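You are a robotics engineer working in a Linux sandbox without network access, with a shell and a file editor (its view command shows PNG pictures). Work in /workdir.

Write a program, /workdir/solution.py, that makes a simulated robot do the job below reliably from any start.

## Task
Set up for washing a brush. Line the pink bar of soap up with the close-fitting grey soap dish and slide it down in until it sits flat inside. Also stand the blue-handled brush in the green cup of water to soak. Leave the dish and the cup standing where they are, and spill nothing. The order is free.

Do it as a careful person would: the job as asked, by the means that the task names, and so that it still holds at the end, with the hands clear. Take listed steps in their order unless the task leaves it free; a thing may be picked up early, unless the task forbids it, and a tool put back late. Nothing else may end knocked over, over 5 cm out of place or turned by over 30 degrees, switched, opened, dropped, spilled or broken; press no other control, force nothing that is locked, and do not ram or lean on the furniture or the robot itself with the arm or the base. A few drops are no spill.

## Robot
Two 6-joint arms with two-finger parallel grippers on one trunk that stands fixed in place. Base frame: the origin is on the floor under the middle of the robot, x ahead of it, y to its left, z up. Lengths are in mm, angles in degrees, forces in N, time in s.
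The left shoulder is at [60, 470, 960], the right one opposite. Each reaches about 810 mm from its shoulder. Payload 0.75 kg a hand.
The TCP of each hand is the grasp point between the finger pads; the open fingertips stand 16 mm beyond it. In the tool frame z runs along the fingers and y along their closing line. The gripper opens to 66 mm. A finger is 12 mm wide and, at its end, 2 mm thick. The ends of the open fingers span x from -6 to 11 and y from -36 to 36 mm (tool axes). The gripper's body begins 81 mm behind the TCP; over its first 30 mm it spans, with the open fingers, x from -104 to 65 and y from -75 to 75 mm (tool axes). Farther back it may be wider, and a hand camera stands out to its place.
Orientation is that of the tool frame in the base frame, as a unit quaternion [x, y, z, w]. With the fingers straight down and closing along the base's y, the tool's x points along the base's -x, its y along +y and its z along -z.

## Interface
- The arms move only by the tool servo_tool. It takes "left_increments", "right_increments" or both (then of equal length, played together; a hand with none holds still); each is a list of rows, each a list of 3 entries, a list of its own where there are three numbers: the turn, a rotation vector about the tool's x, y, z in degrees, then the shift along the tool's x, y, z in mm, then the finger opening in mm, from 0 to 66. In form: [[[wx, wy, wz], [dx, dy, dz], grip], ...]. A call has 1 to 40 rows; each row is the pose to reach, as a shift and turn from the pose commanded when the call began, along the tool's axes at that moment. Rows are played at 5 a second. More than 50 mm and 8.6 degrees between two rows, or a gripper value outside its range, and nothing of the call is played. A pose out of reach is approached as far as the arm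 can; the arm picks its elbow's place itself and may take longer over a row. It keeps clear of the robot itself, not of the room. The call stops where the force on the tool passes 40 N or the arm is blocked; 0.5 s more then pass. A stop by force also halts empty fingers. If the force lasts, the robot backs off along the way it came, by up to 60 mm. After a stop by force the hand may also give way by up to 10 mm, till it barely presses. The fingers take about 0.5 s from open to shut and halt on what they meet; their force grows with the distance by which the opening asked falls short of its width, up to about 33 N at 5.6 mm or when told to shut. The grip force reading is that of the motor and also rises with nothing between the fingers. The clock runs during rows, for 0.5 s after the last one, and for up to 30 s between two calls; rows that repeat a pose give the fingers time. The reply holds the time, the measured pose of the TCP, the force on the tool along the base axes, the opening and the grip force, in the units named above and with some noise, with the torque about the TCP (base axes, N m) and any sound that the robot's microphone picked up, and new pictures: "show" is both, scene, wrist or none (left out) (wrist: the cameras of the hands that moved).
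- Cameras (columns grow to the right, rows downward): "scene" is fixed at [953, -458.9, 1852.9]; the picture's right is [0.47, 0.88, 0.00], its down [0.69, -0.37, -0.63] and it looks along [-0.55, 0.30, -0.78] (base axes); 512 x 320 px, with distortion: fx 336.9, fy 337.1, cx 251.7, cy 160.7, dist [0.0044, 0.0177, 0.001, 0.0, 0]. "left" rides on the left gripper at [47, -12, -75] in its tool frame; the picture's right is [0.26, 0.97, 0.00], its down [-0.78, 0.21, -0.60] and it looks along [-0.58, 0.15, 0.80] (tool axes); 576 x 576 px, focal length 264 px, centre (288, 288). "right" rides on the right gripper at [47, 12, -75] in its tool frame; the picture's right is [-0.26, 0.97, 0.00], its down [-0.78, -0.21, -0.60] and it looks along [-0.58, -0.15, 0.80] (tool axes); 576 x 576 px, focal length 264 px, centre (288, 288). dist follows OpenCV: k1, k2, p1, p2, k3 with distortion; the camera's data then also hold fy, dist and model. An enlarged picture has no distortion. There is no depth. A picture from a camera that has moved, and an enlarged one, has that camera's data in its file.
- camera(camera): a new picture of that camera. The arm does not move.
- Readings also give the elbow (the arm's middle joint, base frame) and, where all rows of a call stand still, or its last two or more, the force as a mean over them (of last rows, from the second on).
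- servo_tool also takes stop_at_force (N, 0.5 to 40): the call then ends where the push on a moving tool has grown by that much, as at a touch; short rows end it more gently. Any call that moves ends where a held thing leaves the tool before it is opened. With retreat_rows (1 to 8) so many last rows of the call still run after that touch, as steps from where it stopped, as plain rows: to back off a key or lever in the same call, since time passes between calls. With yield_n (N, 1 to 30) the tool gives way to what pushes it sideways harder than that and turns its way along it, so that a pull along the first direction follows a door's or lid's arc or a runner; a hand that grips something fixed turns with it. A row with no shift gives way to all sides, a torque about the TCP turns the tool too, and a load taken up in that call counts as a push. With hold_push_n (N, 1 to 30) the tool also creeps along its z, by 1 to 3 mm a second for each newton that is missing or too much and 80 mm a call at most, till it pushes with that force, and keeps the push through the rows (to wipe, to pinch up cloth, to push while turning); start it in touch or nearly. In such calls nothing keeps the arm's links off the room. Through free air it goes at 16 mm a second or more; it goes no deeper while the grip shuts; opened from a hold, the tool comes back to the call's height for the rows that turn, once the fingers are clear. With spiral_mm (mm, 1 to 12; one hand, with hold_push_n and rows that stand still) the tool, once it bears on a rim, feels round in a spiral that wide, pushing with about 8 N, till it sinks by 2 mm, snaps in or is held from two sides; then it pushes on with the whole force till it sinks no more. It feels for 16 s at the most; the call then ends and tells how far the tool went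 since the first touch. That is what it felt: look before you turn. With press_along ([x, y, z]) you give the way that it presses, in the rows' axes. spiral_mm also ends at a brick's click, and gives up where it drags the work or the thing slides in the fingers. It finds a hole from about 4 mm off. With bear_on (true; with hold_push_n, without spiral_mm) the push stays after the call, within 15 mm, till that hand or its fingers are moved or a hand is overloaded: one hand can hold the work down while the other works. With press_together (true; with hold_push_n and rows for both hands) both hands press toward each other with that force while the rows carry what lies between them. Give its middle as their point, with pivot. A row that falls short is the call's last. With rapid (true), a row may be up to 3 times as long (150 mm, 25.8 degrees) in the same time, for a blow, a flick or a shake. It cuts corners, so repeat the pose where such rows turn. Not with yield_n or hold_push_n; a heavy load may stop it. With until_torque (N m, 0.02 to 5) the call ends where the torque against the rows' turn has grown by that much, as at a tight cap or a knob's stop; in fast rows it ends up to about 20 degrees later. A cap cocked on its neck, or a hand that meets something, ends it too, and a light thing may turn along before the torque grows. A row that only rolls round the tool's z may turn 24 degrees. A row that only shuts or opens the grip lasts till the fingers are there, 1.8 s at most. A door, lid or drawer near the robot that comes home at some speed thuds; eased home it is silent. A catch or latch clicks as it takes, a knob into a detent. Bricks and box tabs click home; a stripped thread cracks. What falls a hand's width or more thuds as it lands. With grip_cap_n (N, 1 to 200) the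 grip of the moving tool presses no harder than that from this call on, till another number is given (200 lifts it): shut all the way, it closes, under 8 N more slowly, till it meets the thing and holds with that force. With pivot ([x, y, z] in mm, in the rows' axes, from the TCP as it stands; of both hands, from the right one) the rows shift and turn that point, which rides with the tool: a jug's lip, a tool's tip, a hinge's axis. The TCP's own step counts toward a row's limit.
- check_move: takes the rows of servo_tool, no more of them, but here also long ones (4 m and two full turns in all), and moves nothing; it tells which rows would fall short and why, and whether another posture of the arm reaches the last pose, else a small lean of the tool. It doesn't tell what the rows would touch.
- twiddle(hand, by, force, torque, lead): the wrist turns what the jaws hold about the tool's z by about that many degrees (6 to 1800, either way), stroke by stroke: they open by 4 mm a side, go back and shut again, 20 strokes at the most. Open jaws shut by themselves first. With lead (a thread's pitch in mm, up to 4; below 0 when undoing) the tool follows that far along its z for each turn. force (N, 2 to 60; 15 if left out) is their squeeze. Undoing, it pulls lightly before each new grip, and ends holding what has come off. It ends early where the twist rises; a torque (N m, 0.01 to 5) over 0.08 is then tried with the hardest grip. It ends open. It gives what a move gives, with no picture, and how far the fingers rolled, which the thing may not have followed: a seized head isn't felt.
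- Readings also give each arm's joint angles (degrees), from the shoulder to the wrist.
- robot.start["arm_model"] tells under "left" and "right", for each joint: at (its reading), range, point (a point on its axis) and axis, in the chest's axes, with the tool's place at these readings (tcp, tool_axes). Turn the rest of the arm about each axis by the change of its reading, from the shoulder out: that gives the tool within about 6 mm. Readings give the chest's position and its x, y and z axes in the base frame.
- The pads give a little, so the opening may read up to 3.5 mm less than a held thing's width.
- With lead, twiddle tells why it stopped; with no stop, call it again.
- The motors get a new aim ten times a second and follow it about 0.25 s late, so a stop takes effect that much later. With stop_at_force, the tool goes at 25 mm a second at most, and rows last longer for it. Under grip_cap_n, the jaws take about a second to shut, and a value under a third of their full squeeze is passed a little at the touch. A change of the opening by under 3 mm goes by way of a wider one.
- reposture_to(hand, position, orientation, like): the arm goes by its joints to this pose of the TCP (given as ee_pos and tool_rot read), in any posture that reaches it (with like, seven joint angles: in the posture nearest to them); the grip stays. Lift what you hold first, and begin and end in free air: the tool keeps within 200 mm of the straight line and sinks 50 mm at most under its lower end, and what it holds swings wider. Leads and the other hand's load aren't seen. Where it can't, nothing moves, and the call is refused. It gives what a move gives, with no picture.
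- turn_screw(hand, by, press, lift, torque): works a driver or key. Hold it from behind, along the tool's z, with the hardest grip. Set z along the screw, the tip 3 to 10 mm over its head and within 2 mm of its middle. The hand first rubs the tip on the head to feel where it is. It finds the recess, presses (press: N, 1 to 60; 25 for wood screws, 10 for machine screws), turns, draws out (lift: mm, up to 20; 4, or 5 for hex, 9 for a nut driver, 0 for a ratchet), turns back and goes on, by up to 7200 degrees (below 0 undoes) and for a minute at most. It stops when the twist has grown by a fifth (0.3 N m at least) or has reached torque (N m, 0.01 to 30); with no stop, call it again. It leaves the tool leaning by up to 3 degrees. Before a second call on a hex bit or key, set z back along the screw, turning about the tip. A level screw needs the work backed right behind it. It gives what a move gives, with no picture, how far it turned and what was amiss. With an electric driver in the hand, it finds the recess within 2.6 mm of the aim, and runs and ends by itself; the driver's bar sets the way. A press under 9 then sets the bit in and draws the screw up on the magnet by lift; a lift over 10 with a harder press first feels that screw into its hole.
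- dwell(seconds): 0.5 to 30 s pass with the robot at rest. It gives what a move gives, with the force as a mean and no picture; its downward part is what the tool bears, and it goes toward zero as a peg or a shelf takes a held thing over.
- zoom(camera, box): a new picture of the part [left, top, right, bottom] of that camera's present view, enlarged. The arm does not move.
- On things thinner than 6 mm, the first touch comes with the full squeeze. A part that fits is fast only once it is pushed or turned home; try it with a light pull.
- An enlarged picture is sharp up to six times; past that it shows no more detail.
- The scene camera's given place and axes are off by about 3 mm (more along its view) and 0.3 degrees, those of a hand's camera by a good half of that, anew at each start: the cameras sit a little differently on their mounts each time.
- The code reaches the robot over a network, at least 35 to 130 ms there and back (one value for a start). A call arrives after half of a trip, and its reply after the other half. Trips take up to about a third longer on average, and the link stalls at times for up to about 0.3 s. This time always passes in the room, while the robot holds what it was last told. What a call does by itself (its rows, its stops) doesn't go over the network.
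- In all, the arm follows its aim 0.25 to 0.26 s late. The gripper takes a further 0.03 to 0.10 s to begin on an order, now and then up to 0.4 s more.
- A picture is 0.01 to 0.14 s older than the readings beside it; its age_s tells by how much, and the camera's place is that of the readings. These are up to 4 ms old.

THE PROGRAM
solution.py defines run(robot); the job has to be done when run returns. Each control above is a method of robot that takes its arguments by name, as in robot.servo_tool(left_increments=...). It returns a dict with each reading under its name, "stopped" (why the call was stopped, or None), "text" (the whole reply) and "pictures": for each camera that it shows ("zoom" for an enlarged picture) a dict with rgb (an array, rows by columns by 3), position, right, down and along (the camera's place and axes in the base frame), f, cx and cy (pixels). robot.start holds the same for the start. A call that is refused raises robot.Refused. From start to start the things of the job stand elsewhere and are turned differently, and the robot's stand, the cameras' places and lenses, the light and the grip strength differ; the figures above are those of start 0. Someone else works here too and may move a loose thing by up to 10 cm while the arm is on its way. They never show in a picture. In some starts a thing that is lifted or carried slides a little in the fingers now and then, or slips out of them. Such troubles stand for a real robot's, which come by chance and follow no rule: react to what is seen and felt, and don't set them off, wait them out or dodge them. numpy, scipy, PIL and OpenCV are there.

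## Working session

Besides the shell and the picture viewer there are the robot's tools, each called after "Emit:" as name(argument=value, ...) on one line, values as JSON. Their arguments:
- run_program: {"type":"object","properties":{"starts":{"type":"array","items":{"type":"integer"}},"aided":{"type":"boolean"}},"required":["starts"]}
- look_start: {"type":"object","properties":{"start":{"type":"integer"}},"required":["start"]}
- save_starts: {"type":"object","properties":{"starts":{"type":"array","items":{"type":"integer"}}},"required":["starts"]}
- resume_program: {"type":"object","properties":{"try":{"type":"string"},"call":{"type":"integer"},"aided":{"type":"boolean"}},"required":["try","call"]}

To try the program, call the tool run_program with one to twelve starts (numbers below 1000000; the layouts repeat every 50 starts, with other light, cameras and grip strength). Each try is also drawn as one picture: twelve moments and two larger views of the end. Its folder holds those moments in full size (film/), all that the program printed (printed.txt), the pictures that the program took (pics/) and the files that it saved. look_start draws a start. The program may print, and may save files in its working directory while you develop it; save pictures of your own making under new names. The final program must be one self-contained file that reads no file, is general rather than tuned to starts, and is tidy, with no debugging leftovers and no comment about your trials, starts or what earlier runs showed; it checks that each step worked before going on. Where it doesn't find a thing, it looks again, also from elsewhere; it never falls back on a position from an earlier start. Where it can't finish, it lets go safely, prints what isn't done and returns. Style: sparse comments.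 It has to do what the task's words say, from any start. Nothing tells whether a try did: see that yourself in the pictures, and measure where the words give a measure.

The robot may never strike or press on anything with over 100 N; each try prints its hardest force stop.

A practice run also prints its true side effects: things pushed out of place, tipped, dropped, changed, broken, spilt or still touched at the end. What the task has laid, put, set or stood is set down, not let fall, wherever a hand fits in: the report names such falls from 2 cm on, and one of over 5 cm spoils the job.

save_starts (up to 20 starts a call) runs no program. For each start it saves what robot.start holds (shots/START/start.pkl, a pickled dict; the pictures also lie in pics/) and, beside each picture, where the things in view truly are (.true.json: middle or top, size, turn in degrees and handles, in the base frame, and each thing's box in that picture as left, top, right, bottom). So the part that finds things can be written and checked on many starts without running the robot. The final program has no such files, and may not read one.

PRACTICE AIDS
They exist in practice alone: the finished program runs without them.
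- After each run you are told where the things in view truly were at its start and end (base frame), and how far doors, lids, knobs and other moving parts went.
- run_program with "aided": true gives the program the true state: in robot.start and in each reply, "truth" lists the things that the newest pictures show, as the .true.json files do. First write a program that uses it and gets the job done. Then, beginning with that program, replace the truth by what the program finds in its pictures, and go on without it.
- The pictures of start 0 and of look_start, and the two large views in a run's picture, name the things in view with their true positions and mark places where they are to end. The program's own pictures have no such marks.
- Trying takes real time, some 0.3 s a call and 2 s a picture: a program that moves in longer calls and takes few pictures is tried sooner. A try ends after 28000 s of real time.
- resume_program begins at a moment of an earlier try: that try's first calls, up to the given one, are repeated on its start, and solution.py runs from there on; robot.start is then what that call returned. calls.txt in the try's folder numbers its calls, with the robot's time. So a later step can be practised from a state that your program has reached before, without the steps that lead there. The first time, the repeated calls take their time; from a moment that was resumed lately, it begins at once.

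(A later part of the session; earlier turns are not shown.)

View /workdir/runs/043_start1022/film.png

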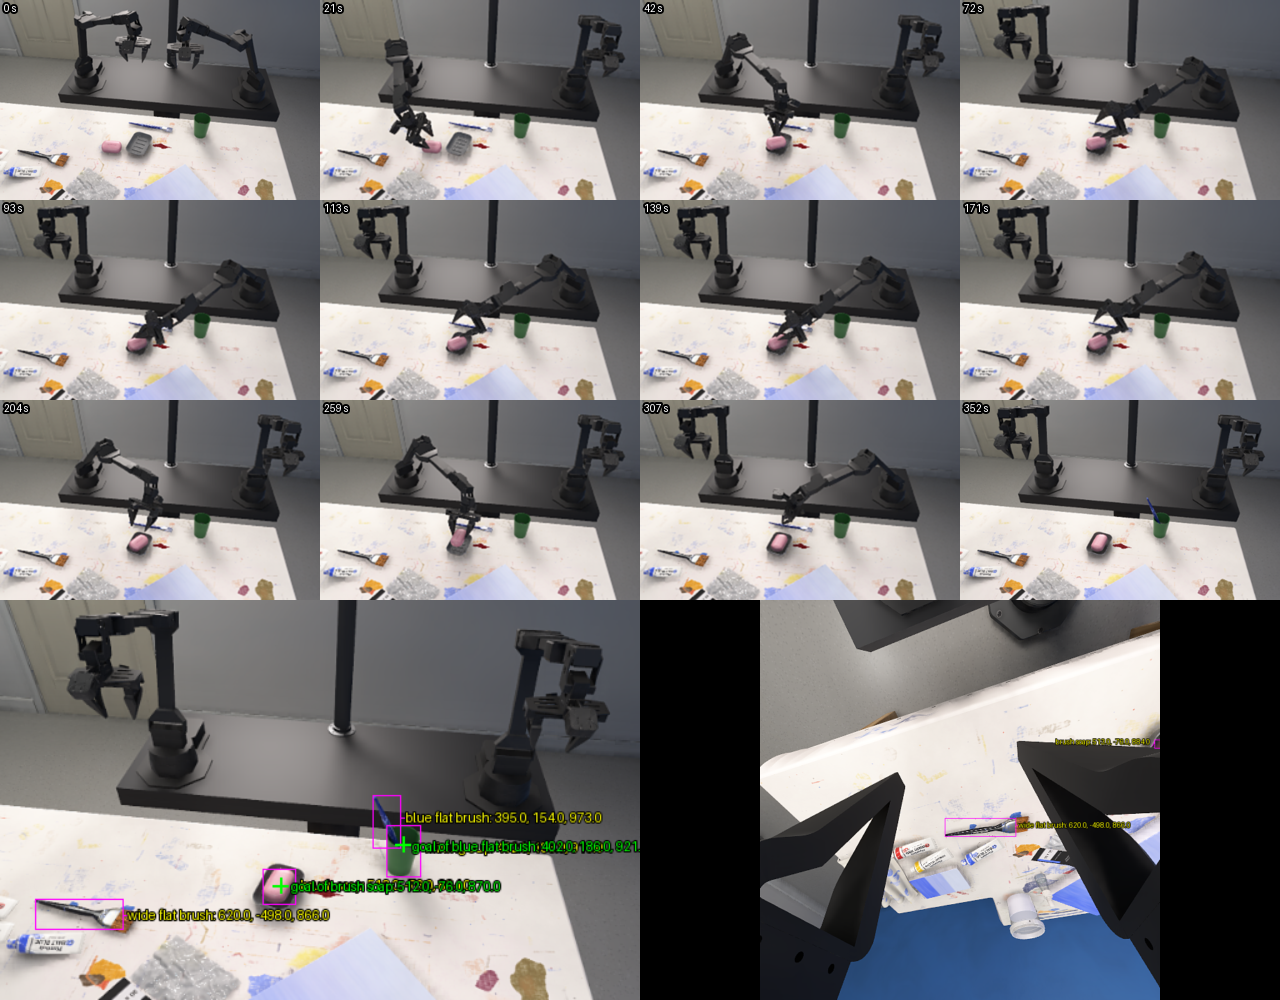

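Emit:
run_program(starts=[1025,1026,1027,1028,1029,1030,1031,1032,1034,1035,1036,1037], aided=true)

```text
start 1025: the program ran to its end; ended at 112 s after 94 calls; force stops 0; side effects: none; picture: runs/044_start1025/film.png
truly, at the start (base frame, mm): brush soap middle [304.0, -307.0, 875.0], turned -143.0 degrees; soap dish top [355.0, -84.0, 870.0], turned 145.0 degrees; blue flat brush middle [265.0, 227.0, 866.0], turned -128.0 degrees; mixing cup middle [398.0, 169.0, 910.0], turned 160.0 degrees; blue flat brush bristles middle [200.0, 144.0, 864.0], turned to 0.4 degrees (shut 0.0, open 55.0); soap dish middle [355.0, -84.0, 872.0], turned 145.0 degrees
truly, at the end (base frame, mm): brush soap middle [354.0, -83.0, 884.0], turned -37.0 degrees; soap dish top [355.0, -84.0, 870.0], turned 145.0 degrees; blue flat brush middle [381.0, 141.0, 972.0], turned 58.0 degrees; mixing cup middle [398.0, 169.0, 910.0], turned 160.0 degrees; wide flat brush middle [520.0, -548.0, 866.0], turned 83.0 degrees; wide flat brush bristles middle [533.0, -434.0, 866.0], turned to 0.6 degrees (shut 0.0, open 55.0); cobalt blue paint tube middle [610.0, -559.0, 871.0], turned -72.0 degrees
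truly, parts that move: blue flat brush bristles turns from 0 (shut) to 55 (open) degrees: 0.4 at the start, 0 to 0.5 on the way, 0.5 at the end; wide flat brush bristles turns from 0 (shut) to 55 (open) degrees: 0.6 at the start, 0.6 to 0.6 on the way, 0.6 at the end
Done: the soap lies in the dish and the brush stands in the cup.
cpu 20 calls 94

start 1026: the program ran to its end; ended at 156 s after 123 calls; force stops 0; side effects: none; picture: runs/044_start1026/film.png
truly, at the start (base frame, mm): brush soap middle [519.0, -287.0, 875.0], turned -142.0 degrees; soap dish top [445.0, -74.0, 870.0], turned -157.0 degrees; blue flat brush middle [428.0, 204.0, 866.0], turned -77.0 degrees; mixing cup middle [596.0, 307.0, 910.0], turned -176.0 degrees; soap dish middle [445.0, -74.0, 872.0], turned -157.0 degrees; blue flat brush bristles middle [451.0, 102.0, 864.0], turned to 0.4 degrees (shut 0.0, open 55.0)
truly, at the end (base frame, mm): brush soap middle [444.0, -74.0, 884.0], turned 21.0 degrees; soap dish top [445.0, -74.0, 870.0], turned -157.0 degrees; blue flat brush middle [605.0, 275.0, 972.0], turned 105.0 degrees; mixing cup middle [596.0, 307.0, 910.0], turned -176.0 degrees
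truly, parts that move: blue flat brush bristles turns from 0 (shut) to 55 (open) degrees: 0.4 at the start, 0 to 0.5 on the way, 0.5 at the end; wide flat brush bristles turns from 0 (shut) to 55 (open) degrees: 0.6 at the start, 0.6 to 0.6 on the way, 0.6 at the end; mist bottle button slides from 0 (shut) to 6 (open) mm: -0 at the start, -0 to -0 on the way, -0 at the end
Setback: the soap is not where it was.
Done: the soap lies in the dish and the brush stands in the cup.
cpu 23 calls 123

start 1027: the program ran to its end; ended at 157 s after 134 calls; force stops 0; side effects: none; picture: runs/044_start1027/film.png
truly, at the start (base frame, mm): brush soap middle [564.0, -316.0, 875.0], turned -112.0 degrees; soap dish top [514.0, 34.0, 870.0], turned -102.0 degrees; blue flat brush middle [397.0, -40.0, 866.0], turned 73.0 degrees; mixing cup middle [512.0, 319.0, 910.0], turned 81.0 degrees; blue flat brush bristles middle [428.0, 60.0, 864.0], turned to 0.4 degrees (shut 0.0, open 55.0); soap dish middle [514.0, 34.0, 872.0], turned -102.0 degrees
truly, at the end (base frame, mm): brush soap middle [516.0, 33.0, 884.0], turned -102.0 degrees; soap dish top [515.0, 34.0, 870.0], turned -101.0 degrees; blue flat brush middle [506.0, 287.0, 972.0], turned 80.0 degrees; mixing cup middle [512.0, 319.0, 910.0], turned 81.0 degrees
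truly, parts that move: blue flat brush bristles turns from 0 (shut) to 55 (open) degrees: 0.4 at the start, -0 to 7.3 on the way, 0.4 at the end; wide flat brush bristles turns from 0 (shut) to 55 (open) degrees: 0.6 at the start, 0.6 to 0.6 on the way, 0.6 at the end; mist bottle button slides from 0 (shut) to 6 (open) mm: -0 at the start, -0 to -0 on the way, -0 at the end
Setback: it slipped out.
Done: the soap lies in the dish and the brush stands in the cup.
cpu 21 calls 134

start 1028: the program ran to its end; ended at 148 s after 121 calls; force stops 0; side effects: none; picture: runs/044_start1028/film.png
truly, at the start (base frame, mm): brush soap middle [416.0, -265.0, 875.0], turned 120.0 degrees; soap dish top [529.0, -205.0, 870.0], turned -93.0 degrees; blue flat brush middle [436.0, -5.0, 866.0], turned 85.0 degrees; mixing cup middle [508.0, 190.0, 910.0], turned 65.0 degrees; blue flat brush bristles middle [445.0, 99.0, 864.0], turned to 0.4 degrees (shut 0.0, open 55.0); soap dish middle [529.0, -205.0, 872.0], turned -93.0 degrees
truly, at the end (base frame, mm): brush soap middle [529.0, -205.0, 884.0], turned -94.0 degrees; soap dish top [529.0, -205.0, 870.0], turned -93.0 degrees; blue flat brush middle [539.0, 191.0, 972.0], turned -171.0 degrees; mixing cup middle [507.0, 186.0, 910.0], turned 66.0 degrees
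truly, parts that move: blue flat brush bristles turns from 0 (shut) to 55 (open) degrees: 0.4 at the start, 0.1 to 3.4 on the way, 0.5 at the end; wide flat brush bristles turns from 0 (shut) to 55 (open) degrees: 0.6 at the start, 0.6 to 0.6 on the way, 0.6 at the end
Setback: the soap is not where it was.
Done: the soap lies in the dish and the brush stands in the cup.
cpu 20 calls 121

start 1029: the program ran to its end; ended at 183 s after 140 calls; force stops 0; side effects: none; picture: runs/044_start1029/film.png
truly, at the start (base frame, mm): brush soap middle [416.0, -266.0, 875.0], turned 72.0 degrees; soap dish top [543.0, 95.0, 870.0], turned -50.0 degrees; blue flat brush middle [413.0, 4.0, 866.0], turned 70.0 degrees; mixing cup middle [501.0, 389.0, 910.0], turned -4.0 degrees; blue flat brush bristles middle [447.0, 103.0, 864.0], turned to 0.4 degrees (shut 0.0, open 55.0); soap dish middle [543.0, 95.0, 872.0], turned -50.0 degrees
truly, at the end (base frame, mm): brush soap middle [543.0, 96.0, 884.0], turned -51.0 degrees; soap dish top [543.0, 95.0, 870.0], turned -50.0 degrees; blue flat brush middle [496.0, 357.0, 972.0], turned 82.0 degrees; mixing cup middle [501.0, 389.0, 910.0], turned -4.0 degrees
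truly, parts that move: blue flat brush bristles turns from 0 (shut) to 55 (open) degrees: 0.4 at the start, 0 to 0.4 on the way, 0.3 at the end; wide flat brush bristles turns from 0 (shut) to 55 (open) degrees: 0.6 at the start, 0.6 to 0.6 on the way, 0.6 at the end
Done: the soap lies in the dish and the brush stands in the cup.
cpu 26 calls 140

start 1030: the program ran to its end; ended at 119 s after 99 calls; force stops 0; side effects: none; picture: runs/044_start1030/film.png
truly, at the start (base frame, mm): brush soap middle [534.0, -445.0, 875.0], turned -164.0 degrees; soap dish top [496.0, -157.0, 870.0], turned -146.0 degrees; blue flat brush middle [504.0, 37.0, 866.0], turned -106.0 degrees; mixing cup middle [552.0, 312.0, 910.0], turned 108.0 degrees; soap dish middle [496.0, -157.0, 872.0], turned -146.0 degrees; blue flat brush bristles middle [475.0, -64.0, 864.0], turned to 0.4 degrees (shut 0.0, open 55.0)
truly, at the end (base frame, mm): brush soap middle [497.0, -157.0, 884.0], turned -147.0 degrees; soap dish top [496.0, -157.0, 870.0], turned -146.0 degrees; blue flat brush middle [565.0, 281.0, 972.0], turned 115.0 degrees; mixing cup middle [552.0, 312.0, 910.0], turned 108.0 degrees
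truly, parts that move: blue flat brush bristles turns from 0 (shut) to 55 (open) degrees: 0.4 at the start, 0 to 0.5 on the way, 0.5 at the end; wide flat brush bristles turns from 0 (shut) to 55 (open) degrees: 0.6 at the start, 0.6 to 0.6 on the way, 0.6 at the end; mist bottle button slides from 0 (shut) to 6 (open) mm: -0 at the start, -0 to -0 on the way, -0 at the end
Done: the soap lies in the dish and the brush stands in the cup.
cpu 20 calls 99

start 1031: the program ran to its end; ended at 137 s after 111 calls; force stops 0; side effects: none; picture: runs/044_start1031/film.png
truly, at the start (base frame, mm): brush soap middle [525.0, -219.0, 875.0], turned -69.0 degrees; soap dish top [400.0, -69.0, 870.0], turned -44.0 degrees; blue flat brush middle [439.0, 68.0, 866.0], turned 158.0 degrees; mixing cup middle [489.0, 201.0, 910.0], turned 69.0 degrees; blue flat brush bristles middle [341.0, 107.0, 864.0], turned to 0.4 degrees (shut 0.0, open 55.0); soap dish middle [400.0, -69.0, 872.0], turned -44.0 degrees
truly, at the end (base frame, mm): brush soap middle [401.0, -68.0, 884.0], turned -44.0 degrees; soap dish top [400.0, -69.0, 870.0], turned -44.0 degrees; blue flat brush middle [469.0, 175.0, 972.0], turned 53.0 degrees; mixing cup middle [489.0, 201.0, 910.0], turned 69.0 degrees; wide flat brush middle [620.0, -498.0, 866.0], turned 83.0 degrees
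truly, parts that move: blue flat brush bristles turns from 0 (shut) to 55 (open) degrees: 0.4 at the start, 0 to 0.4 on the way, 0.2 at the end; wide flat brush bristles turns from 0 (shut) to 55 (open) degrees: 0.6 at the start, 0.6 to 0.6 on the way, 0.6 at the end; mist bottle button slides from 0 (shut) to 6 (open) mm: -0 at the start, -0 to -0 on the way, -0 at the end
Done: the soap lies in the dish and the brush stands in the cup.
cpu 18 calls 111

start 1032: the program ran to its end; ended at 140 s after 120 calls; force stops 0; side effects: none; picture: runs/044_start1032/film.png
truly, at the start (base frame, mm): brush soap middle [558.0, -432.0, 875.0], turned 105.0 degrees; soap dish top [445.0, -37.0, 870.0], turned -12.0 degrees; blue flat brush middle [408.0, 286.0, 866.0], turned -87.0 degrees; mixing cup middle [565.0, 310.0, 910.0], turned -11.0 degrees; blue flat brush bristles middle [415.0, 181.0, 864.0], turned to 0.4 degrees (shut 0.0, open 55.0); soap dish middle [445.0, -37.0, 872.0], turned -12.0 degrees
truly, at the end (base frame, mm): brush soap middle [445.0, -36.0, 884.0], turned 166.0 degrees; soap dish top [445.0, -37.0, 870.0], turned -12.0 degrees; blue flat brush middle [569.0, 277.0, 972.0], turned 98.0 degrees; mixing cup middle [565.0, 310.0, 910.0], turned -10.0 degrees
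truly, parts that move: blue flat brush bristles turns from 0 (shut) to 55 (open) degrees: 0.4 at the start, -22.3 to 0.4 on the way, 0.3 at the end; wide flat brush bristles turns from 0 (shut) to 55 (open) degrees: 0.6 at the start, 0.6 to 0.6 on the way, 0.6 at the end; mist bottle button slides from 0 (shut) to 6 (open) mm: -0 at the start, -0 to -0 on the way, -0 at the end
Setback: the soap is not where it was.
Done: the soap lies in the dish and the brush stands in the cup.
cpu 22 calls 120

start 1034: the program ran to its end; ended at 155 s after 127 calls; force stops 0; side effects: none; picture: runs/044_start1034/film.png
truly, at the start (base frame, mm): brush soap middle [417.0, -278.0, 875.0], turned -117.0 degrees; soap dish top [424.0, -102.0, 870.0], turned -128.0 degrees; blue flat brush middle [410.0, 211.0, 866.0], turned -84.0 degrees; mixing cup middle [561.0, 152.0, 910.0], turned -103.0 degrees; soap dish middle [424.0, -102.0, 872.0], turned -128.0 degrees; blue flat brush bristles middle [422.0, 107.0, 864.0], turned to 0.4 degrees (shut 0.0, open 55.0)
truly, at the end (base frame, mm): brush soap middle [424.0, -101.0, 884.0], turned -129.0 degrees; soap dish top [424.0, -102.0, 870.0], turned -128.0 degrees; blue flat brush middle [578.0, 124.0, 973.0], turned 120.0 degrees; mixing cup middle [561.0, 152.0, 910.0], turned -103.0 degrees
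truly, parts that move: blue flat brush bristles turns from 0 (shut) to 55 (open) degrees: 0.4 at the start, -6.7 to 0.4 on the way, 0.4 at the end; wide flat brush bristles turns from 0 (shut) to 55 (open) degrees: 0.6 at the start, 0.6 to 0.6 on the way, 0.6 at the end
Setback: it slipped out.
Done: the soap lies in the dish and the brush stands in the cup.
cpu 24 calls 127

start 1035: the program ran to its end; ended at 279 s after 198 calls; force stops 0; side effects: none; picture: runs/044_start1035/film.png
truly, at the start (base frame, mm): brush soap middle [579.0, -139.0, 875.0], turned -10.0 degrees; soap dish top [515.0, -14.0, 870.0], turned -33.0 degrees; blue flat brush middle [437.0, 204.0, 866.0], turned 121.0 degrees; mixing cup middle [541.0, 430.0, 910.0], turned 153.0 degrees; blue flat brush bristles middle [382.0, 293.0, 864.0], turned to 0.4 degrees (shut 0.0, open 55.0); soap dish middle [515.0, -14.0, 872.0], turned -33.0 degrees
truly, at the end (base frame, mm): brush soap middle [513.0, -13.0, 884.0], turned 145.0 degrees; soap dish top [515.0, -14.0, 870.0], turned -33.0 degrees; blue flat brush middle [547.0, 398.0, 972.0], turned 100.0 degrees; mixing cup middle [541.0, 430.0, 910.0], turned 153.0 degrees
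truly, parts that move: blue flat brush bristles turns from 0 (shut) to 55 (open) degrees: 0.4 at the start, 0 to 0.4 on the way, 0.4 at the end; wide flat brush bristles turns from 0 (shut) to 55 (open) degrees: 0.6 at the start, 0.6 to 0.6 on the way, 0.6 at the end; mist bottle button slides from 0 (shut) to 6 (open) mm: -0 at the start, -0 to -0 on the way, -0 at the end
Setback: a pose is out of reach.
Done: the soap lies in the dish and the brush stands in the cup.
cpu 61 calls 198

start 1036: the program ran to its end; ended at 304 s after 250 calls; force stops 0; side effects: brush blue on the floor; brush blue was dropped, not set down; picture: runs/044_start1036/film.png
truly, at the start (base frame, mm): brush soap middle [523.0, -197.0, 875.0], turned 153.0 degrees; soap dish top [526.0, 9.0, 870.0], turned -79.0 degrees; blue flat brush middle [404.0, 170.0, 866.0], turned -169.0 degrees; mixing cup middle [511.0, 294.0, 910.0], turned 56.0 degrees; blue flat brush bristles middle [301.0, 151.0, 864.0], turned to 0.4 degrees (shut 0.0, open 55.0); soap dish middle [526.0, 9.0, 872.0], turned -79.0 degrees; wide flat brush middle [620.0, -498.0, 866.0], turned 83.0 degrees
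truly, at the end (base frame, mm): brush soap middle [527.0, 9.0, 884.0], turned -78.0 degrees; soap dish top [526.0, 9.0, 870.0], turned -79.0 degrees; blue flat brush middle [102.0, 267.0, 6.0], turned 137.0 degrees; mixing cup middle [511.0, 294.0, 910.0], turned 56.0 degrees; wide flat brush middle [620.0, -498.0, 866.0], turned 83.0 degrees; wide flat brush bristles middle [633.0, -384.0, 866.0], turned to 0.6 degrees (shut 0.0, open 55.0)
truly, parts that move: blue flat brush bristles turns from 0 (shut) to 55 (open) degrees: 0.4 at the start, 0.4 to 0.4 on the way, 0.4 at the end; wide flat brush bristles turns from 0 (shut) to 55 (open) degrees: 0.6 at the start, 0.6 to 0.6 on the way, 0.6 at the end; mist bottle button slides from 0 (shut) to 6 (open) mm: -0 at the start, -0 to -0 on the way, -0 at the end
Setback: the soap is not where it was.
Setback: it slipped out.
Setback: it slipped out.
Setback: it or the cup is not to be seen.
Setback: it or the cup is not to be seen.
Setback: it or the cup is not to be seen.
Not done: the brush is not in the cup.
cpu 61 calls 250

start 1037: the program ran to its end; ended at 126 s after 106 calls; force stops 0; side effects: none; picture: runs/044_start1037/film.png
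truly, at the start (base frame, mm): brush soap middle [537.0, -379.0, 875.0], turned 16.0 degrees; soap dish top [525.0, -45.0, 870.0], turned -19.0 degrees; blue flat brush middle [461.0, 113.0, 866.0], turned 44.0 degrees; mixing cup middle [521.0, 362.0, 910.0], turned 57.0 degrees; blue flat brush bristles middle [537.0, 186.0, 864.0], turned to 0.4 degrees (shut 0.0, open 55.0); soap dish middle [525.0, -45.0, 872.0], turned -19.0 degrees
truly, at the end (base frame, mm): brush soap middle [526.0, -42.0, 884.0], turned -17.0 degrees; soap dish top [525.0, -45.0, 870.0], turned -19.0 degrees; blue flat brush middle [519.0, 329.0, 972.0], turned 87.0 degrees; mixing cup middle [521.0, 362.0, 910.0], turned 57.0 degrees
truly, parts that move: blue flat brush bristles turns from 0 (shut) to 55 (open) degrees: 0.4 at the start, -14.2 to 0.6 on the way, 0.6 at the end; wide flat brush bristles turns from 0 (shut) to 55 (open) degrees: 0.6 at the start, 0.6 to 0.6 on the way, 0.6 at the end; mist bottle button slides from 0 (shut) to 6 (open) mm: -0 at the start, -0 to -0 on the way, -0 at the end
Done: the soap lies in the dish and the brush stands in the cup.
cpu 22 calls 106
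```

Emit:
run_program(starts=[1038,1039,1040,1041,1043,1044,1045,1046,1047,1049,1033,1042], aided=true)

```text
start 1038: the program ran to its end; ended at 123 s after 100 calls; force stops 0; side effects: none; picture: runs/045_start1038/film.png
truly, at the start (base frame, mm): brush soap middle [509.0, -386.0, 875.0], turned 5.0 degrees; soap dish top [408.0, -14.0, 870.0], turned -99.0 degrees; blue flat brush middle [380.0, 194.0, 866.0], turned -90.0 degrees; mixing cup middle [499.0, 220.0, 910.0], turned 40.0 degrees; blue flat brush bristles middle [380.0, 89.0, 864.0], turned to 0.4 degrees (shut 0.0, open 55.0); soap dish middle [408.0, -14.0, 872.0], turned -99.0 degrees
truly, at the end (base frame, mm): brush soap middle [409.0, -13.0, 884.0], turned -98.0 degrees; soap dish top [408.0, -14.0, 870.0], turned -99.0 degrees; blue flat brush middle [519.0, 194.0, 972.0], turned 129.0 degrees; mixing cup middle [499.0, 220.0, 910.0], turned 40.0 degrees; wide flat brush middle [620.0, -498.0, 866.0], turned 83.0 degrees
truly, parts that move: blue flat brush bristles turns from 0 (shut) to 55 (open) degrees: 0.4 at the start, -1.8 to 0.4 on the way, 0.4 at the end; wide flat brush bristles turns from 0 (shut) to 55 (open) degrees: 0.6 at the start, 0.6 to 0.6 on the way, 0.6 at the end; mist bottle button slides from 0 (shut) to 6 (open) mm: -0 at the start, -0 to -0 on the way, -0 at the end
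Done: the soap lies in the dish and the brush stands in the cup.
cpu 19 calls 100

start 1039: the program ran to its end; ended at 127 s after 104 calls; force stops 0; side effects: none; picture: runs/045_start1039/film.png
truly, at the start (base frame, mm): brush soap middle [580.0, -384.0, 875.0], turned -76.0 degrees; soap dish top [529.0, -56.0, 870.0], turned 95.0 degrees; blue flat brush middle [474.0, 75.0, 866.0], turned 167.0 degrees; mixing cup middle [549.0, 249.0, 910.0], turned -176.0 degrees; blue flat brush bristles middle [371.0, 97.0, 864.0], turned to 0.4 degrees (shut 0.0, open 55.0); soap dish middle [529.0, -56.0, 872.0], turned 95.0 degrees
truly, at the end (base frame, mm): brush soap middle [528.0, -56.0, 884.0], turned 93.0 degrees; soap dish top [529.0, -56.0, 870.0], turned 95.0 degrees; blue flat brush middle [550.0, 216.0, 972.0], turned 93.0 degrees; mixing cup middle [549.0, 249.0, 910.0], turned -176.0 degrees
truly, parts that move: blue flat brush bristles turns from 0 (shut) to 55 (open) degrees: 0.4 at the start, 0 to 0.4 on the way, 0.2 at the end; wide flat brush bristles turns from 0 (shut) to 55 (open) degrees: 0.6 at the start, 0.6 to 0.6 on the way, 0.6 at the end; mist bottle button slides from 0 (shut) to 6 (open) mm: -0 at the start, -0 to -0 on the way, -0 at the end
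Done: the soap lies in the dish and the brush stands in the cup.
cpu 16 calls 104

start 1040: the program ran to its end; ended at 131 s after 105 calls; force stops 0; side effects: none; picture: runs/045_start1040/film.png
truly, at the start (base frame, mm): brush soap middle [485.0, -215.0, 875.0], turned 157.0 degrees; soap dish top [473.0, -10.0, 870.0], turned 109.0 degrees; blue flat brush middle [536.0, 305.0, 866.0], turned -94.0 degrees; mixing cup middle [618.0, 112.0, 910.0], turned -58.0 degrees; soap dish middle [473.0, -10.0, 872.0], turned 109.0 degrees; blue flat brush bristles middle [530.0, 200.0, 864.0], turned to 0.4 degrees (shut 0.0, open 55.0)
truly, at the end (base frame, mm): brush soap middle [473.0, -10.0, 884.0], turned -74.0 degrees; soap dish top [473.0, -10.0, 870.0], turned 109.0 degrees; blue flat brush middle [650.0, 107.0, 972.0], turned 170.0 degrees; mixing cup middle [618.0, 112.0, 910.0], turned -58.0 degrees
truly, parts that move: blue flat brush bristles turns from 0 (shut) to 55 (open) degrees: 0.4 at the start, -0.8 to 0.5 on the way, 0.5 at the end; wide flat brush bristles turns from 0 (shut) to 55 (open) degrees: 0.6 at the start, 0.6 to 0.6 on the way, 0.6 at the end
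Done: the soap lies in the dish and the brush stands in the cup.
cpu 16 calls 105

start 1041: the program ran to its end; ended at 262 s after 230 calls; force stops 0; side effects: none; picture: runs/045_start1041/film.png
truly, at the start (base frame, mm): brush soap middle [550.0, -207.0, 875.0], turned -80.0 degrees; soap dish top [469.0, -46.0, 870.0], turned 108.0 degrees; blue flat brush middle [353.0, 148.0, 866.0], turned -86.0 degrees; mixing cup middle [449.0, 352.0, 910.0], turned -27.0 degrees; blue flat brush bristles middle [361.0, 44.0, 864.0], turned to 0.4 degrees (shut 0.0, open 55.0); soap dish middle [469.0, -46.0, 872.0], turned 108.0 degrees; primary red paint tube middle [628.0, -699.0, 871.0], turned -90.0 degrees
truly, at the end (base frame, mm): brush soap middle [469.0, -47.0, 884.0], turned -73.0 degrees; soap dish top [469.0, -46.0, 870.0], turned 108.0 degrees; blue flat brush middle [439.0, 240.0, 919.0], turned -102.0 degrees; mixing cup middle [449.0, 352.0, 910.0], turned -27.0 degrees; wide flat brush middle [620.0, -498.0, 866.0], turned 83.0 degrees
truly, parts that move: blue flat brush bristles turns from 0 (shut) to 55 (open) degrees: 0.4 at the start, -3.4 to 0.4 on the way, -3.4 at the end; wide flat brush bristles turns from 0 (shut) to 55 (open) degrees: 0.6 at the start, 0.6 to 0.6 on the way, 0.6 at the end; mist bottle button slides from 0 (shut) to 6 (open) mm: -0 at the start, -0 to -0 on the way, -0 at the end
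Setback: the brush is not where it was.
Setback: the brush is not where it was.
Setback: the brush is not where it was.
Setback: the brush is not where it was.
Setback: the brush is not where it was.
Setback: the brush is not where it was.
Setback: the brush is not where it was.
Setback: the brush is not where it was.
Setback: the brush is not where it was.
Setback: the brush is not where it was.
Setback: the brush is not where it was.
Not done: the brush is not in the cup.
cpu 37 calls 230

start 1043: the program ran to its end; ended at 127 s after 102 calls; force stops 0; side effects: none; picture: runs/045_start1043/film.png
truly, at the start (base frame, mm): brush soap middle [507.0, -79.0, 875.0], turned 173.0 degrees; soap dish top [382.0, -97.0, 870.0], turned -1.0 degrees; blue flat brush middle [447.0, 122.0, 866.0], turned 171.0 degrees; mixing cup middle [446.0, 306.0, 910.0], turned 95.0 degrees; blue flat brush bristles middle [343.0, 138.0, 864.0], turned to 0.4 degrees (shut 0.0, open 55.0); soap dish middle [382.0, -97.0, 872.0], turned -1.0 degrees
truly, at the end (base frame, mm): brush soap middle [383.0, -97.0, 884.0], turned 176.0 degrees; soap dish top [382.0, -96.0, 870.0], turned -2.0 degrees; blue flat brush middle [440.0, 274.0, 972.0], turned 79.0 degrees; mixing cup middle [446.0, 306.0, 910.0], turned 95.0 degrees; wide flat brush middle [620.0, -448.0, 866.0], turned 83.0 degrees
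truly, parts that move: blue flat brush bristles turns from 0 (shut) to 55 (open) degrees: 0.4 at the start, -18.6 to 0.5 on the way, 0.5 at the end; wide flat brush bristles turns from 0 (shut) to 55 (open) degrees: 0.6 at the start, 0.6 to 0.6 on the way, 0.6 at the end
Done: the soap lies in the dish and the brush stands in the cup.
cpu 16 calls 102

start 1044: the program ran to its end; ended at 139 s after 112 calls; force stops 0; side effects: none; picture: runs/045_start1044/film.png
truly, at the start (base frame, mm): brush soap middle [326.0, -262.0, 875.0], turned -160.0 degrees; soap dish top [429.0, -71.0, 870.0], turned 94.0 degrees; blue flat brush middle [309.0, 273.0, 866.0], turned -122.0 degrees; mixing cup middle [432.0, 254.0, 910.0], turned 73.0 degrees; blue flat brush bristles middle [253.0, 184.0, 864.0], turned to 0.4 degrees (shut 0.0, open 55.0); soap dish middle [429.0, -71.0, 872.0], turned 94.0 degrees
truly, at the end (base frame, mm): brush soap middle [428.0, -70.0, 884.0], turned 89.0 degrees; soap dish top [429.0, -71.0, 870.0], turned 94.0 degrees; blue flat brush middle [421.0, 223.0, 973.0], turned 69.0 degrees; mixing cup middle [432.0, 254.0, 910.0], turned 73.0 degrees; wide flat brush middle [520.0, -448.0, 866.0], turned 83.0 degrees; wide flat brush bristles middle [533.0, -334.0, 866.0], turned to 0.6 degrees (shut 0.0, open 55.0); primary red paint tube middle [528.0, -649.0, 871.0], turned -90.0 degrees; cobalt blue paint tube middle [610.0, -459.0, 871.0], turned -72.0 degrees; cobalt blue tube cap middle [625.0, -521.0, 880.0], turned -72.0 degrees; primary yellow paint tube middle [598.0, -620.0, 871.0], turned -78.0 degrees
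truly, parts that move: blue flat brush bristles turns from 0 (shut) to 55 (open) degrees: 0.4 at the start, 0 to 0.4 on the way, 0.3 at the end; wide flat brush bristles turns from 0 (shut) to 55 (open) degrees: 0.6 at the start, 0.6 to 0.6 on the way, 0.6 at the end
Setback: the brush is not where it was.
Done: the soap lies in the dish and the brush stands in the cup.
cpu 21 calls 112

start 1045: the program ran to its end; ended at 189 s after 161 calls; force stops 0; side effects: none; picture: runs/045_start1045/film.png
truly, at the start (base frame, mm): brush soap middle [491.0, -320.0, 875.0], turned 71.0 degrees; soap dish top [479.0, -181.0, 870.0], turned -43.0 degrees; blue flat brush middle [374.0, 126.0, 866.0], turned -90.0 degrees; mixing cup middle [579.0, 329.0, 910.0], turned -87.0 degrees; blue flat brush bristles middle [374.0, 21.0, 864.0], turned to 0.4 degrees (shut 0.0, open 55.0); soap dish middle [479.0, -181.0, 872.0], turned -43.0 degrees
truly, at the end (base frame, mm): brush soap middle [481.0, -182.0, 884.0], turned 138.0 degrees; soap dish top [479.0, -181.0, 870.0], turned -43.0 degrees; blue flat brush middle [590.0, 298.0, 973.0], turned 107.0 degrees; mixing cup middle [579.0, 329.0, 910.0], turned -86.0 degrees
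truly, parts that move: blue flat brush bristles turns from 0 (shut) to 55 (open) degrees: 0.4 at the start, 0 to 0.4 on the way, 0.3 at the end; wide flat brush bristles turns from 0 (shut) to 55 (open) degrees: 0.6 at the start, 0.6 to 0.6 on the way, 0.6 at the end
Setback: the soap is not where it was.
Setback: it slipped out.
Setback: it slipped out.
Done: the soap lies in the dish and the brush stands in the cup.
cpu 29 calls 161

start 1046: the program ran to its end; ended at 129 s after 102 calls; force stops 0; side effects: none; picture: runs/045_start1046/film.png
truly, at the start (base frame, mm): brush soap middle [572.0, -168.0, 875.0], turned -127.0 degrees; soap dish top [435.0, 48.0, 870.0], turned -153.0 degrees; blue flat brush middle [535.0, 318.0, 866.0], turned -142.0 degrees; mixing cup middle [521.0, 193.0, 910.0], turned -100.0 degrees; blue flat brush bristles middle [452.0, 253.0, 864.0], turned to 0.4 degrees (shut 0.0, open 55.0); soap dish middle [435.0, 48.0, 872.0], turned -153.0 degrees
truly, at the end (base frame, mm): brush soap middle [436.0, 50.0, 884.0], turned -153.0 degrees; soap dish top [435.0, 48.0, 870.0], turned -153.0 degrees; blue flat brush middle [517.0, 160.0, 972.0], turned 84.0 degrees; mixing cup middle [521.0, 193.0, 910.0], turned -100.0 degrees
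truly, parts that move: blue flat brush bristles turns from 0 (shut) to 55 (open) degrees: 0.4 at the start, 0 to 0.4 on the way, 0.4 at the end; wide flat brush bristles turns from 0 (shut) to 55 (open) degrees: 0.6 at the start, 0.6 to 0.6 on the way, 0.6 at the end; mist bottle button slides from 0 (shut) to 6 (open) mm: -0 at the start, -0 to -0 on the way, -0 at the end
Done: the soap lies in the dish and the brush stands in the cup.
cpu 19 calls 102

start 1047: the program ran to its end; ended at 175 s after 151 calls; force stops 0; side effects: none; picture: runs/045_start1047/film.png
truly, at the start (base frame, mm): brush soap middle [548.0, -390.0, 875.0], turned -24.0 degrees; soap dish top [471.0, -84.0, 870.0], turned 96.0 degrees; blue flat brush middle [410.0, 238.0, 866.0], turned -102.0 degrees; mixing cup middle [517.0, 166.0, 910.0], turned -25.0 degrees; blue flat brush bristles middle [389.0, 135.0, 864.0], turned to 0.4 degrees (shut 0.0, open 55.0); soap dish middle [471.0, -84.0, 872.0], turned 96.0 degrees
truly, at the end (base frame, mm): brush soap middle [471.0, -83.0, 884.0], turned 94.0 degrees; soap dish top [471.0, -84.0, 870.0], turned 96.0 degrees; blue flat brush middle [514.0, 133.0, 973.0], turned 84.0 degrees; mixing cup middle [517.0, 166.0, 910.0], turned -25.0 degrees
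truly, parts that move: blue flat brush bristles turns from 0 (shut) to 55 (open) degrees: 0.4 at the start, 0 to 0.4 on the way, 0.3 at the end; wide flat brush bristles turns from 0 (shut) to 55 (open) degrees: 0.6 at the start, 0.6 to 0.6 on the way, 0.6 at the end; mist bottle button slides from 0 (shut) to 6 (open) mm: -0 at the start, -0 to -0 on the way, -0 at the end
Setback: the soap is not where it was.
Setback: it slipped out.
Done: the soap lies in the dish and the brush stands in the cup.
cpu 24 calls 151

start 1049: the program ran to its end; ended at 126 s after 113 calls; force stops 0; side effects: none; picture: runs/045_start1049/film.png
truly, at the start (base frame, mm): brush soap middle [573.0, -303.0, 875.0], turned -92.0 degrees; soap dish top [555.0, -132.0, 870.0], turned 36.0 degrees; blue flat brush middle [496.0, 130.0, 866.0], turned 144.0 degrees; mixing cup middle [433.0, 293.0, 910.0], turned 174.0 degrees; blue flat brush bristles middle [411.0, 191.0, 864.0], turned to 0.4 degrees (shut 0.0, open 55.0); soap dish middle [555.0, -132.0, 872.0], turned 36.0 degrees
truly, at the end (base frame, mm): brush soap middle [554.0, -133.0, 884.0], turned -145.0 degrees; soap dish top [555.0, -132.0, 870.0], turned 36.0 degrees; blue flat brush middle [465.0, 302.0, 973.0], turned -166.0 degrees; mixing cup middle [433.0, 293.0, 910.0], turned 174.0 degrees
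truly, parts that move: blue flat brush bristles turns from 0 (shut) to 55 (open) degrees: 0.4 at the start, 0 to 0.5 on the way, 0.5 at the end; wide flat brush bristles turns from 0 (shut) to 55 (open) degrees: 0.6 at the start, 0.6 to 0.6 on the way, 0.6 at the end; mist bottle button slides from 0 (shut) to 6 (open) mm: -0 at the start, -0 to -0 on the way, -0 at the end
Setback: the soap is not where it was.
Done: the soap lies in the dish and the brush stands in the cup.
cpu 17 calls 113

start 1033: the program ran to its end; ended at 127 s after 98 calls; force stops 0; side effects: none; picture: runs/045_start1033/film.png
truly, at the start (base frame, mm): brush soap middle [586.0, -222.0, 875.0], turned 72.0 degrees; soap dish top [556.0, -34.0, 870.0], turned 97.0 degrees; blue flat brush middle [438.0, 176.0, 866.0], turned -90.0 degrees; mixing cup middle [615.0, 182.0, 910.0], turned -112.0 degrees; blue flat brush bristles middle [438.0, 71.0, 864.0], turned to 0.4 degrees (shut 0.0, open 55.0); soap dish middle [556.0, -34.0, 872.0], turned 97.0 degrees
truly, at the end (base frame, mm): brush soap middle [556.0, -34.0, 884.0], turned 97.0 degrees; soap dish top [555.0, -34.0, 870.0], turned 96.0 degrees; blue flat brush middle [631.0, 153.0, 972.0], turned 119.0 degrees; mixing cup middle [615.0, 182.0, 910.0], turned -112.0 degrees
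truly, parts that move: blue flat brush bristles turns from 0 (shut) to 55 (open) degrees: 0.4 at the start, 0 to 0.4 on the way, 0.4 at the end; wide flat brush bristles turns from 0 (shut) to 55 (open) degrees: 0.6 at the start, 0.6 to 0.6 on the way, 0.6 at the end; mist bottle button slides from 0 (shut) to 6 (open) mm: -0 at the start, -0 to -0 on the way, -0 at the end
Done: the soap lies in the dish and the brush stands in the cup.
cpu 20 calls 98

start 1042: the program ran to its end; ended at 197 s after 146 calls; force stops 0; side effects: none; picture: runs/045_start1042/film.png
truly, at the start (base frame, mm): brush soap middle [499.0, -255.0, 875.0], turned 122.0 degrees; soap dish top [568.0, -65.0, 870.0], turned -56.0 degrees; blue flat brush middle [392.0, 109.0, 866.0], turned -100.0 degrees; mixing cup middle [581.0, 229.0, 910.0], turned -153.0 degrees; blue flat brush bristles middle [373.0, 6.0, 864.0], turned to 0.4 degrees (shut 0.0, open 55.0); soap dish middle [568.0, -65.0, 872.0], turned -56.0 degrees
truly, at the end (base frame, mm): brush soap middle [566.0, -60.0, 884.0], turned -53.0 degrees; soap dish top [567.0, -65.0, 870.0], turned -55.0 degrees; blue flat brush middle [591.0, 198.0, 972.0], turned 109.0 degrees; mixing cup middle [581.0, 229.0, 910.0], turned -153.0 degrees
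truly, parts that move: blue flat brush bristles turns from 0 (shut) to 55 (open) degrees: 0.4 at the start, 0 to 0.4 on the way, 0.4 at the end; wide flat brush bristles turns from 0 (shut) to 55 (open) degrees: 0.6 at the start, 0.6 to 0.6 on the way, 0.6 at the end
Setback: the soap is not where it was.
Done: the soap lies in the dish and the brush stands in the cup.
cpu 36 calls 146
```

View /workdir/runs/044_start1036/film.png

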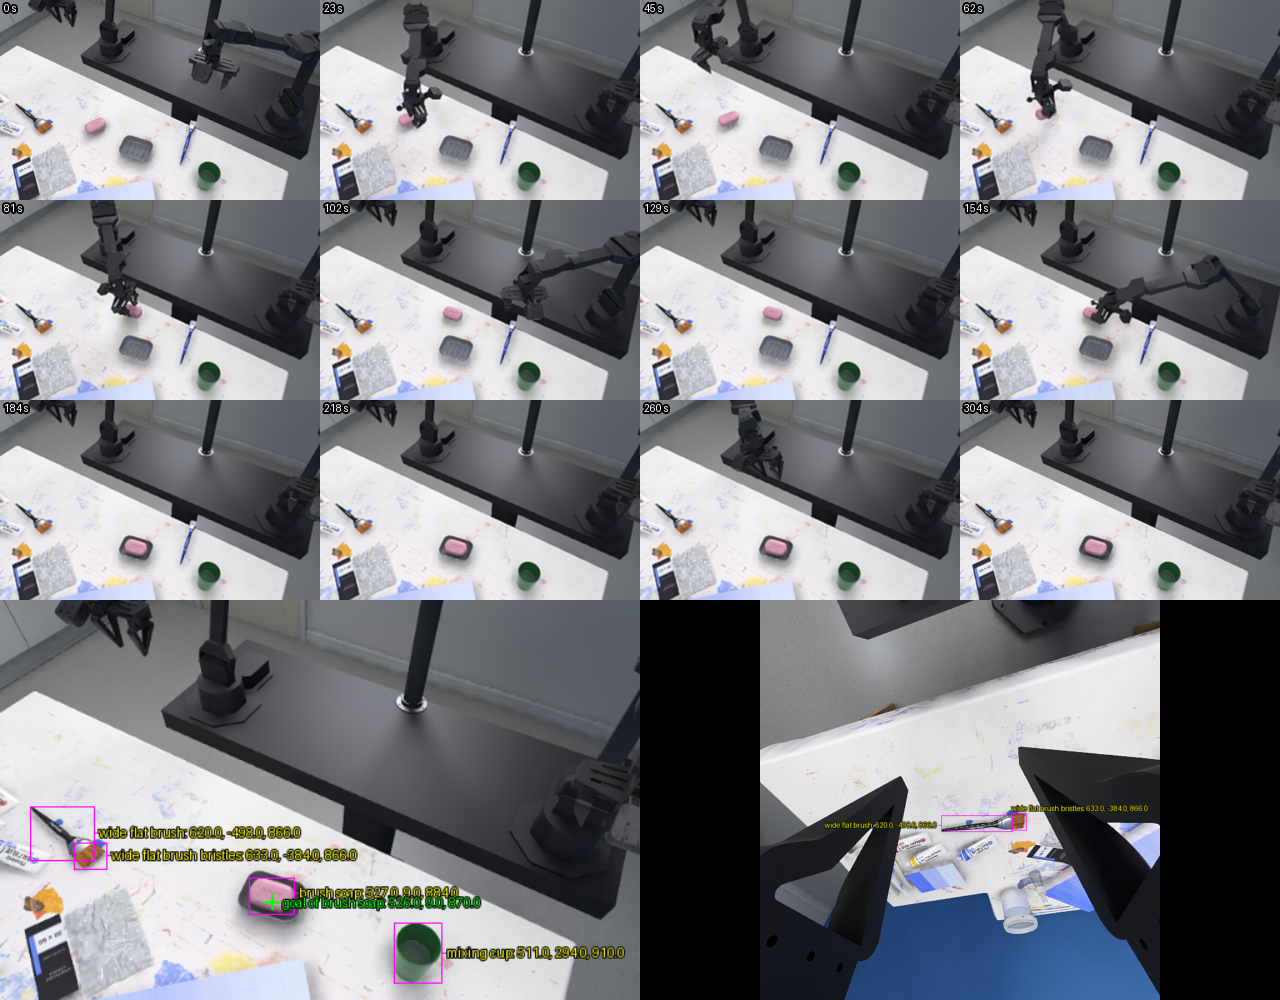

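View /workdir/runs/045_start1041/film.png

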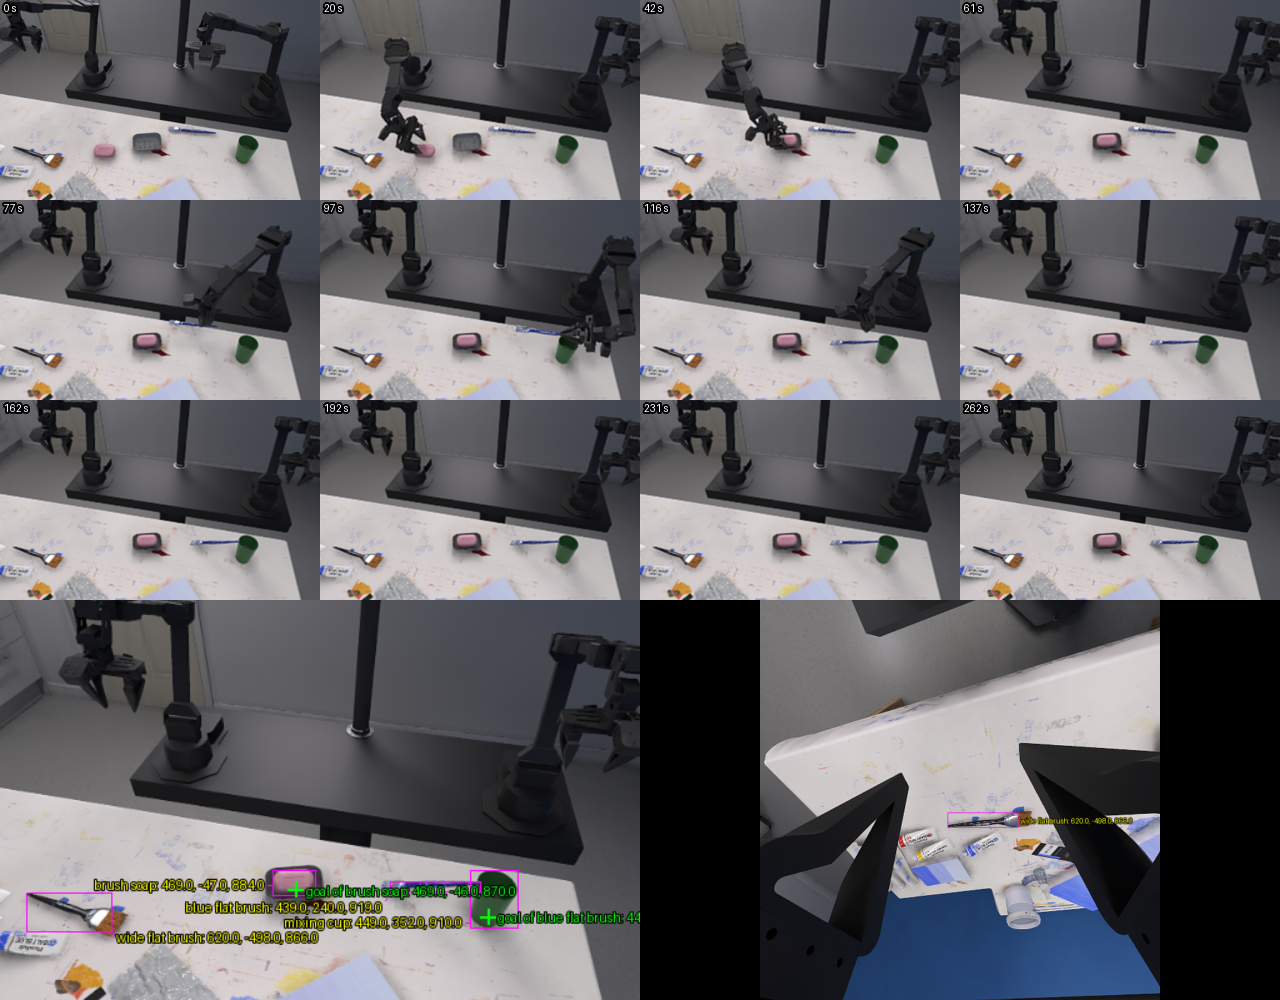

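```bash
cd /workdir && grep -v "^   " runs/044_start1036/dev.txt | grep -v HOME | cut -c1-110; echo; grep -v "^   " runs/045_start1041/dev.txt | grep -v HOME | cut -c1-110 | head -14; echo; grep -v "^   " runs/044_start1035/dev.txt | grep -v HOME | cut -c1-110
```

```text
Working on the soap.
#17 GRASP soap right tilt -10 x 0 at [ 516.7 -199.1  875.0] yaw 153.2 pitch -0.0 roll 0.0 7.0s
Setback: the soap is not where it was.
Working on the soap.
#36 GRASP soap right tilt -5 x 0 at [ 503.6 -248.8  875.0] yaw 149.0 pitch -0.0 roll 0.0 8.4s
#49 PICKED soap gap 53.2
#52 REST [ 385.0 -100.0  875.0] yaw -80.0 pitch -0.0 roll 0.0 cost 2.3 4.3s
#65 RELEASED
Working on the soap.
#74 GRASP soap left tilt -35 x 0 at [386.6 -99.0 875.0] yaw 99.4 pitch -0.0 roll 0.0 0.1s
Setback: it slipped out.
Working on the soap.
#99 GRASP soap left tilt -35 x 0 at [385.4 -99.6 875.0] yaw 100.6 pitch -0.0 roll 0.0 0.1s
#114 PICKED soap gap 53.2
#132 RELEASED
Working on the brush.
#141 GRASP brush left tilt 10 x 0 at [420.5 171.3 866.5] yaw -169.5 pitch -0.0 roll 0.0 0.3s
#153 PICKED brush gap 12.4
Setback: it slipped out.
Working on the brush.
Setback: it or the cup is not to be seen.
Working on the brush.
Setback: it or the cup is not to be seen.
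Working on the brush.
Setback: it or the cup is not to be seen.
Not done: the brush is not in the cup.

Working on the soap.
#18 GRASP soap right tilt -25 x 0 at [ 541.7 -215.0  875.0] yaw 98.9 pitch -0.0 roll 0.0 0.1s
#30 PICKED soap gap 53.8
#48 RELEASED
Working on the brush.
#57 GRASP brush left tilt 10 x 0 at [343.9 164.8 866.5] yaw -85.2 pitch -0.0 roll 0.0 0.5s
#68 PICKED brush gap 12.5
#88 RELEASED
Working on the brush.
#98 GRASP brush left tilt -10 x 0 at [383.3 264.3 866.5] yaw -75.6 pitch -0.0 roll 0.0 0.2s
Setback: the brush is not where it was.
Working on the brush.
#110 GRASP brush left tilt -10 x 0 at [383.4 264.2 866.5] yaw -75.6 pitch -0.0 roll 0.0 0.3s
Setback: the brush is not where it was.

Working on the soap.
#16 GRASP soap right tilt -30 x 0 at [ 579.5 -144.2  875.0] yaw 170.9 pitch -0.0 roll 0.0 6.2s
#32 PICKED soap gap 53.5
#35 REST [ 455.0 -140.0  875.0] yaw -60.0 pitch -0.0 roll 0.0 cost 6.8 3.7s
#49 RELEASED
Working on the soap.
#58 GRASP soap left tilt 45 x 0 at [ 454.7 -140.4  875.0] yaw 117.9 pitch -0.0 roll 0.0 7.5s
Setback: a pose is out of reach.
Working on the soap.
#75 GRASP soap right tilt -5 x 0 at [ 489.2 -196.7  875.0] yaw 115.0 pitch -0.0 roll 0.0 6.1s
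#88 PICKED soap gap 53.1
#91 REST [ 455.0 -140.0  875.0] yaw 120.0 pitch -0.0 roll 0.0 cost 6.5 4.0s
#101 RELEASED
Working on the soap.
#110 GRASP soap left tilt 45 x 0 at [ 453.2 -140.0  875.0] yaw 118.3 pitch -0.0 roll 0.0 5.8s
#123 PICKED soap gap 52.9
#142 RELEASED
Working on the brush.
#152 GRASP brush left tilt 5 x 0 at [448.0 182.6 866.5] yaw 120.3 pitch -0.0 roll 0.0 0.3s
#170 PICKED brush gap 12.2
#189 RELEASED
Done: the soap lies in the dish and the brush stands in the cup.
```

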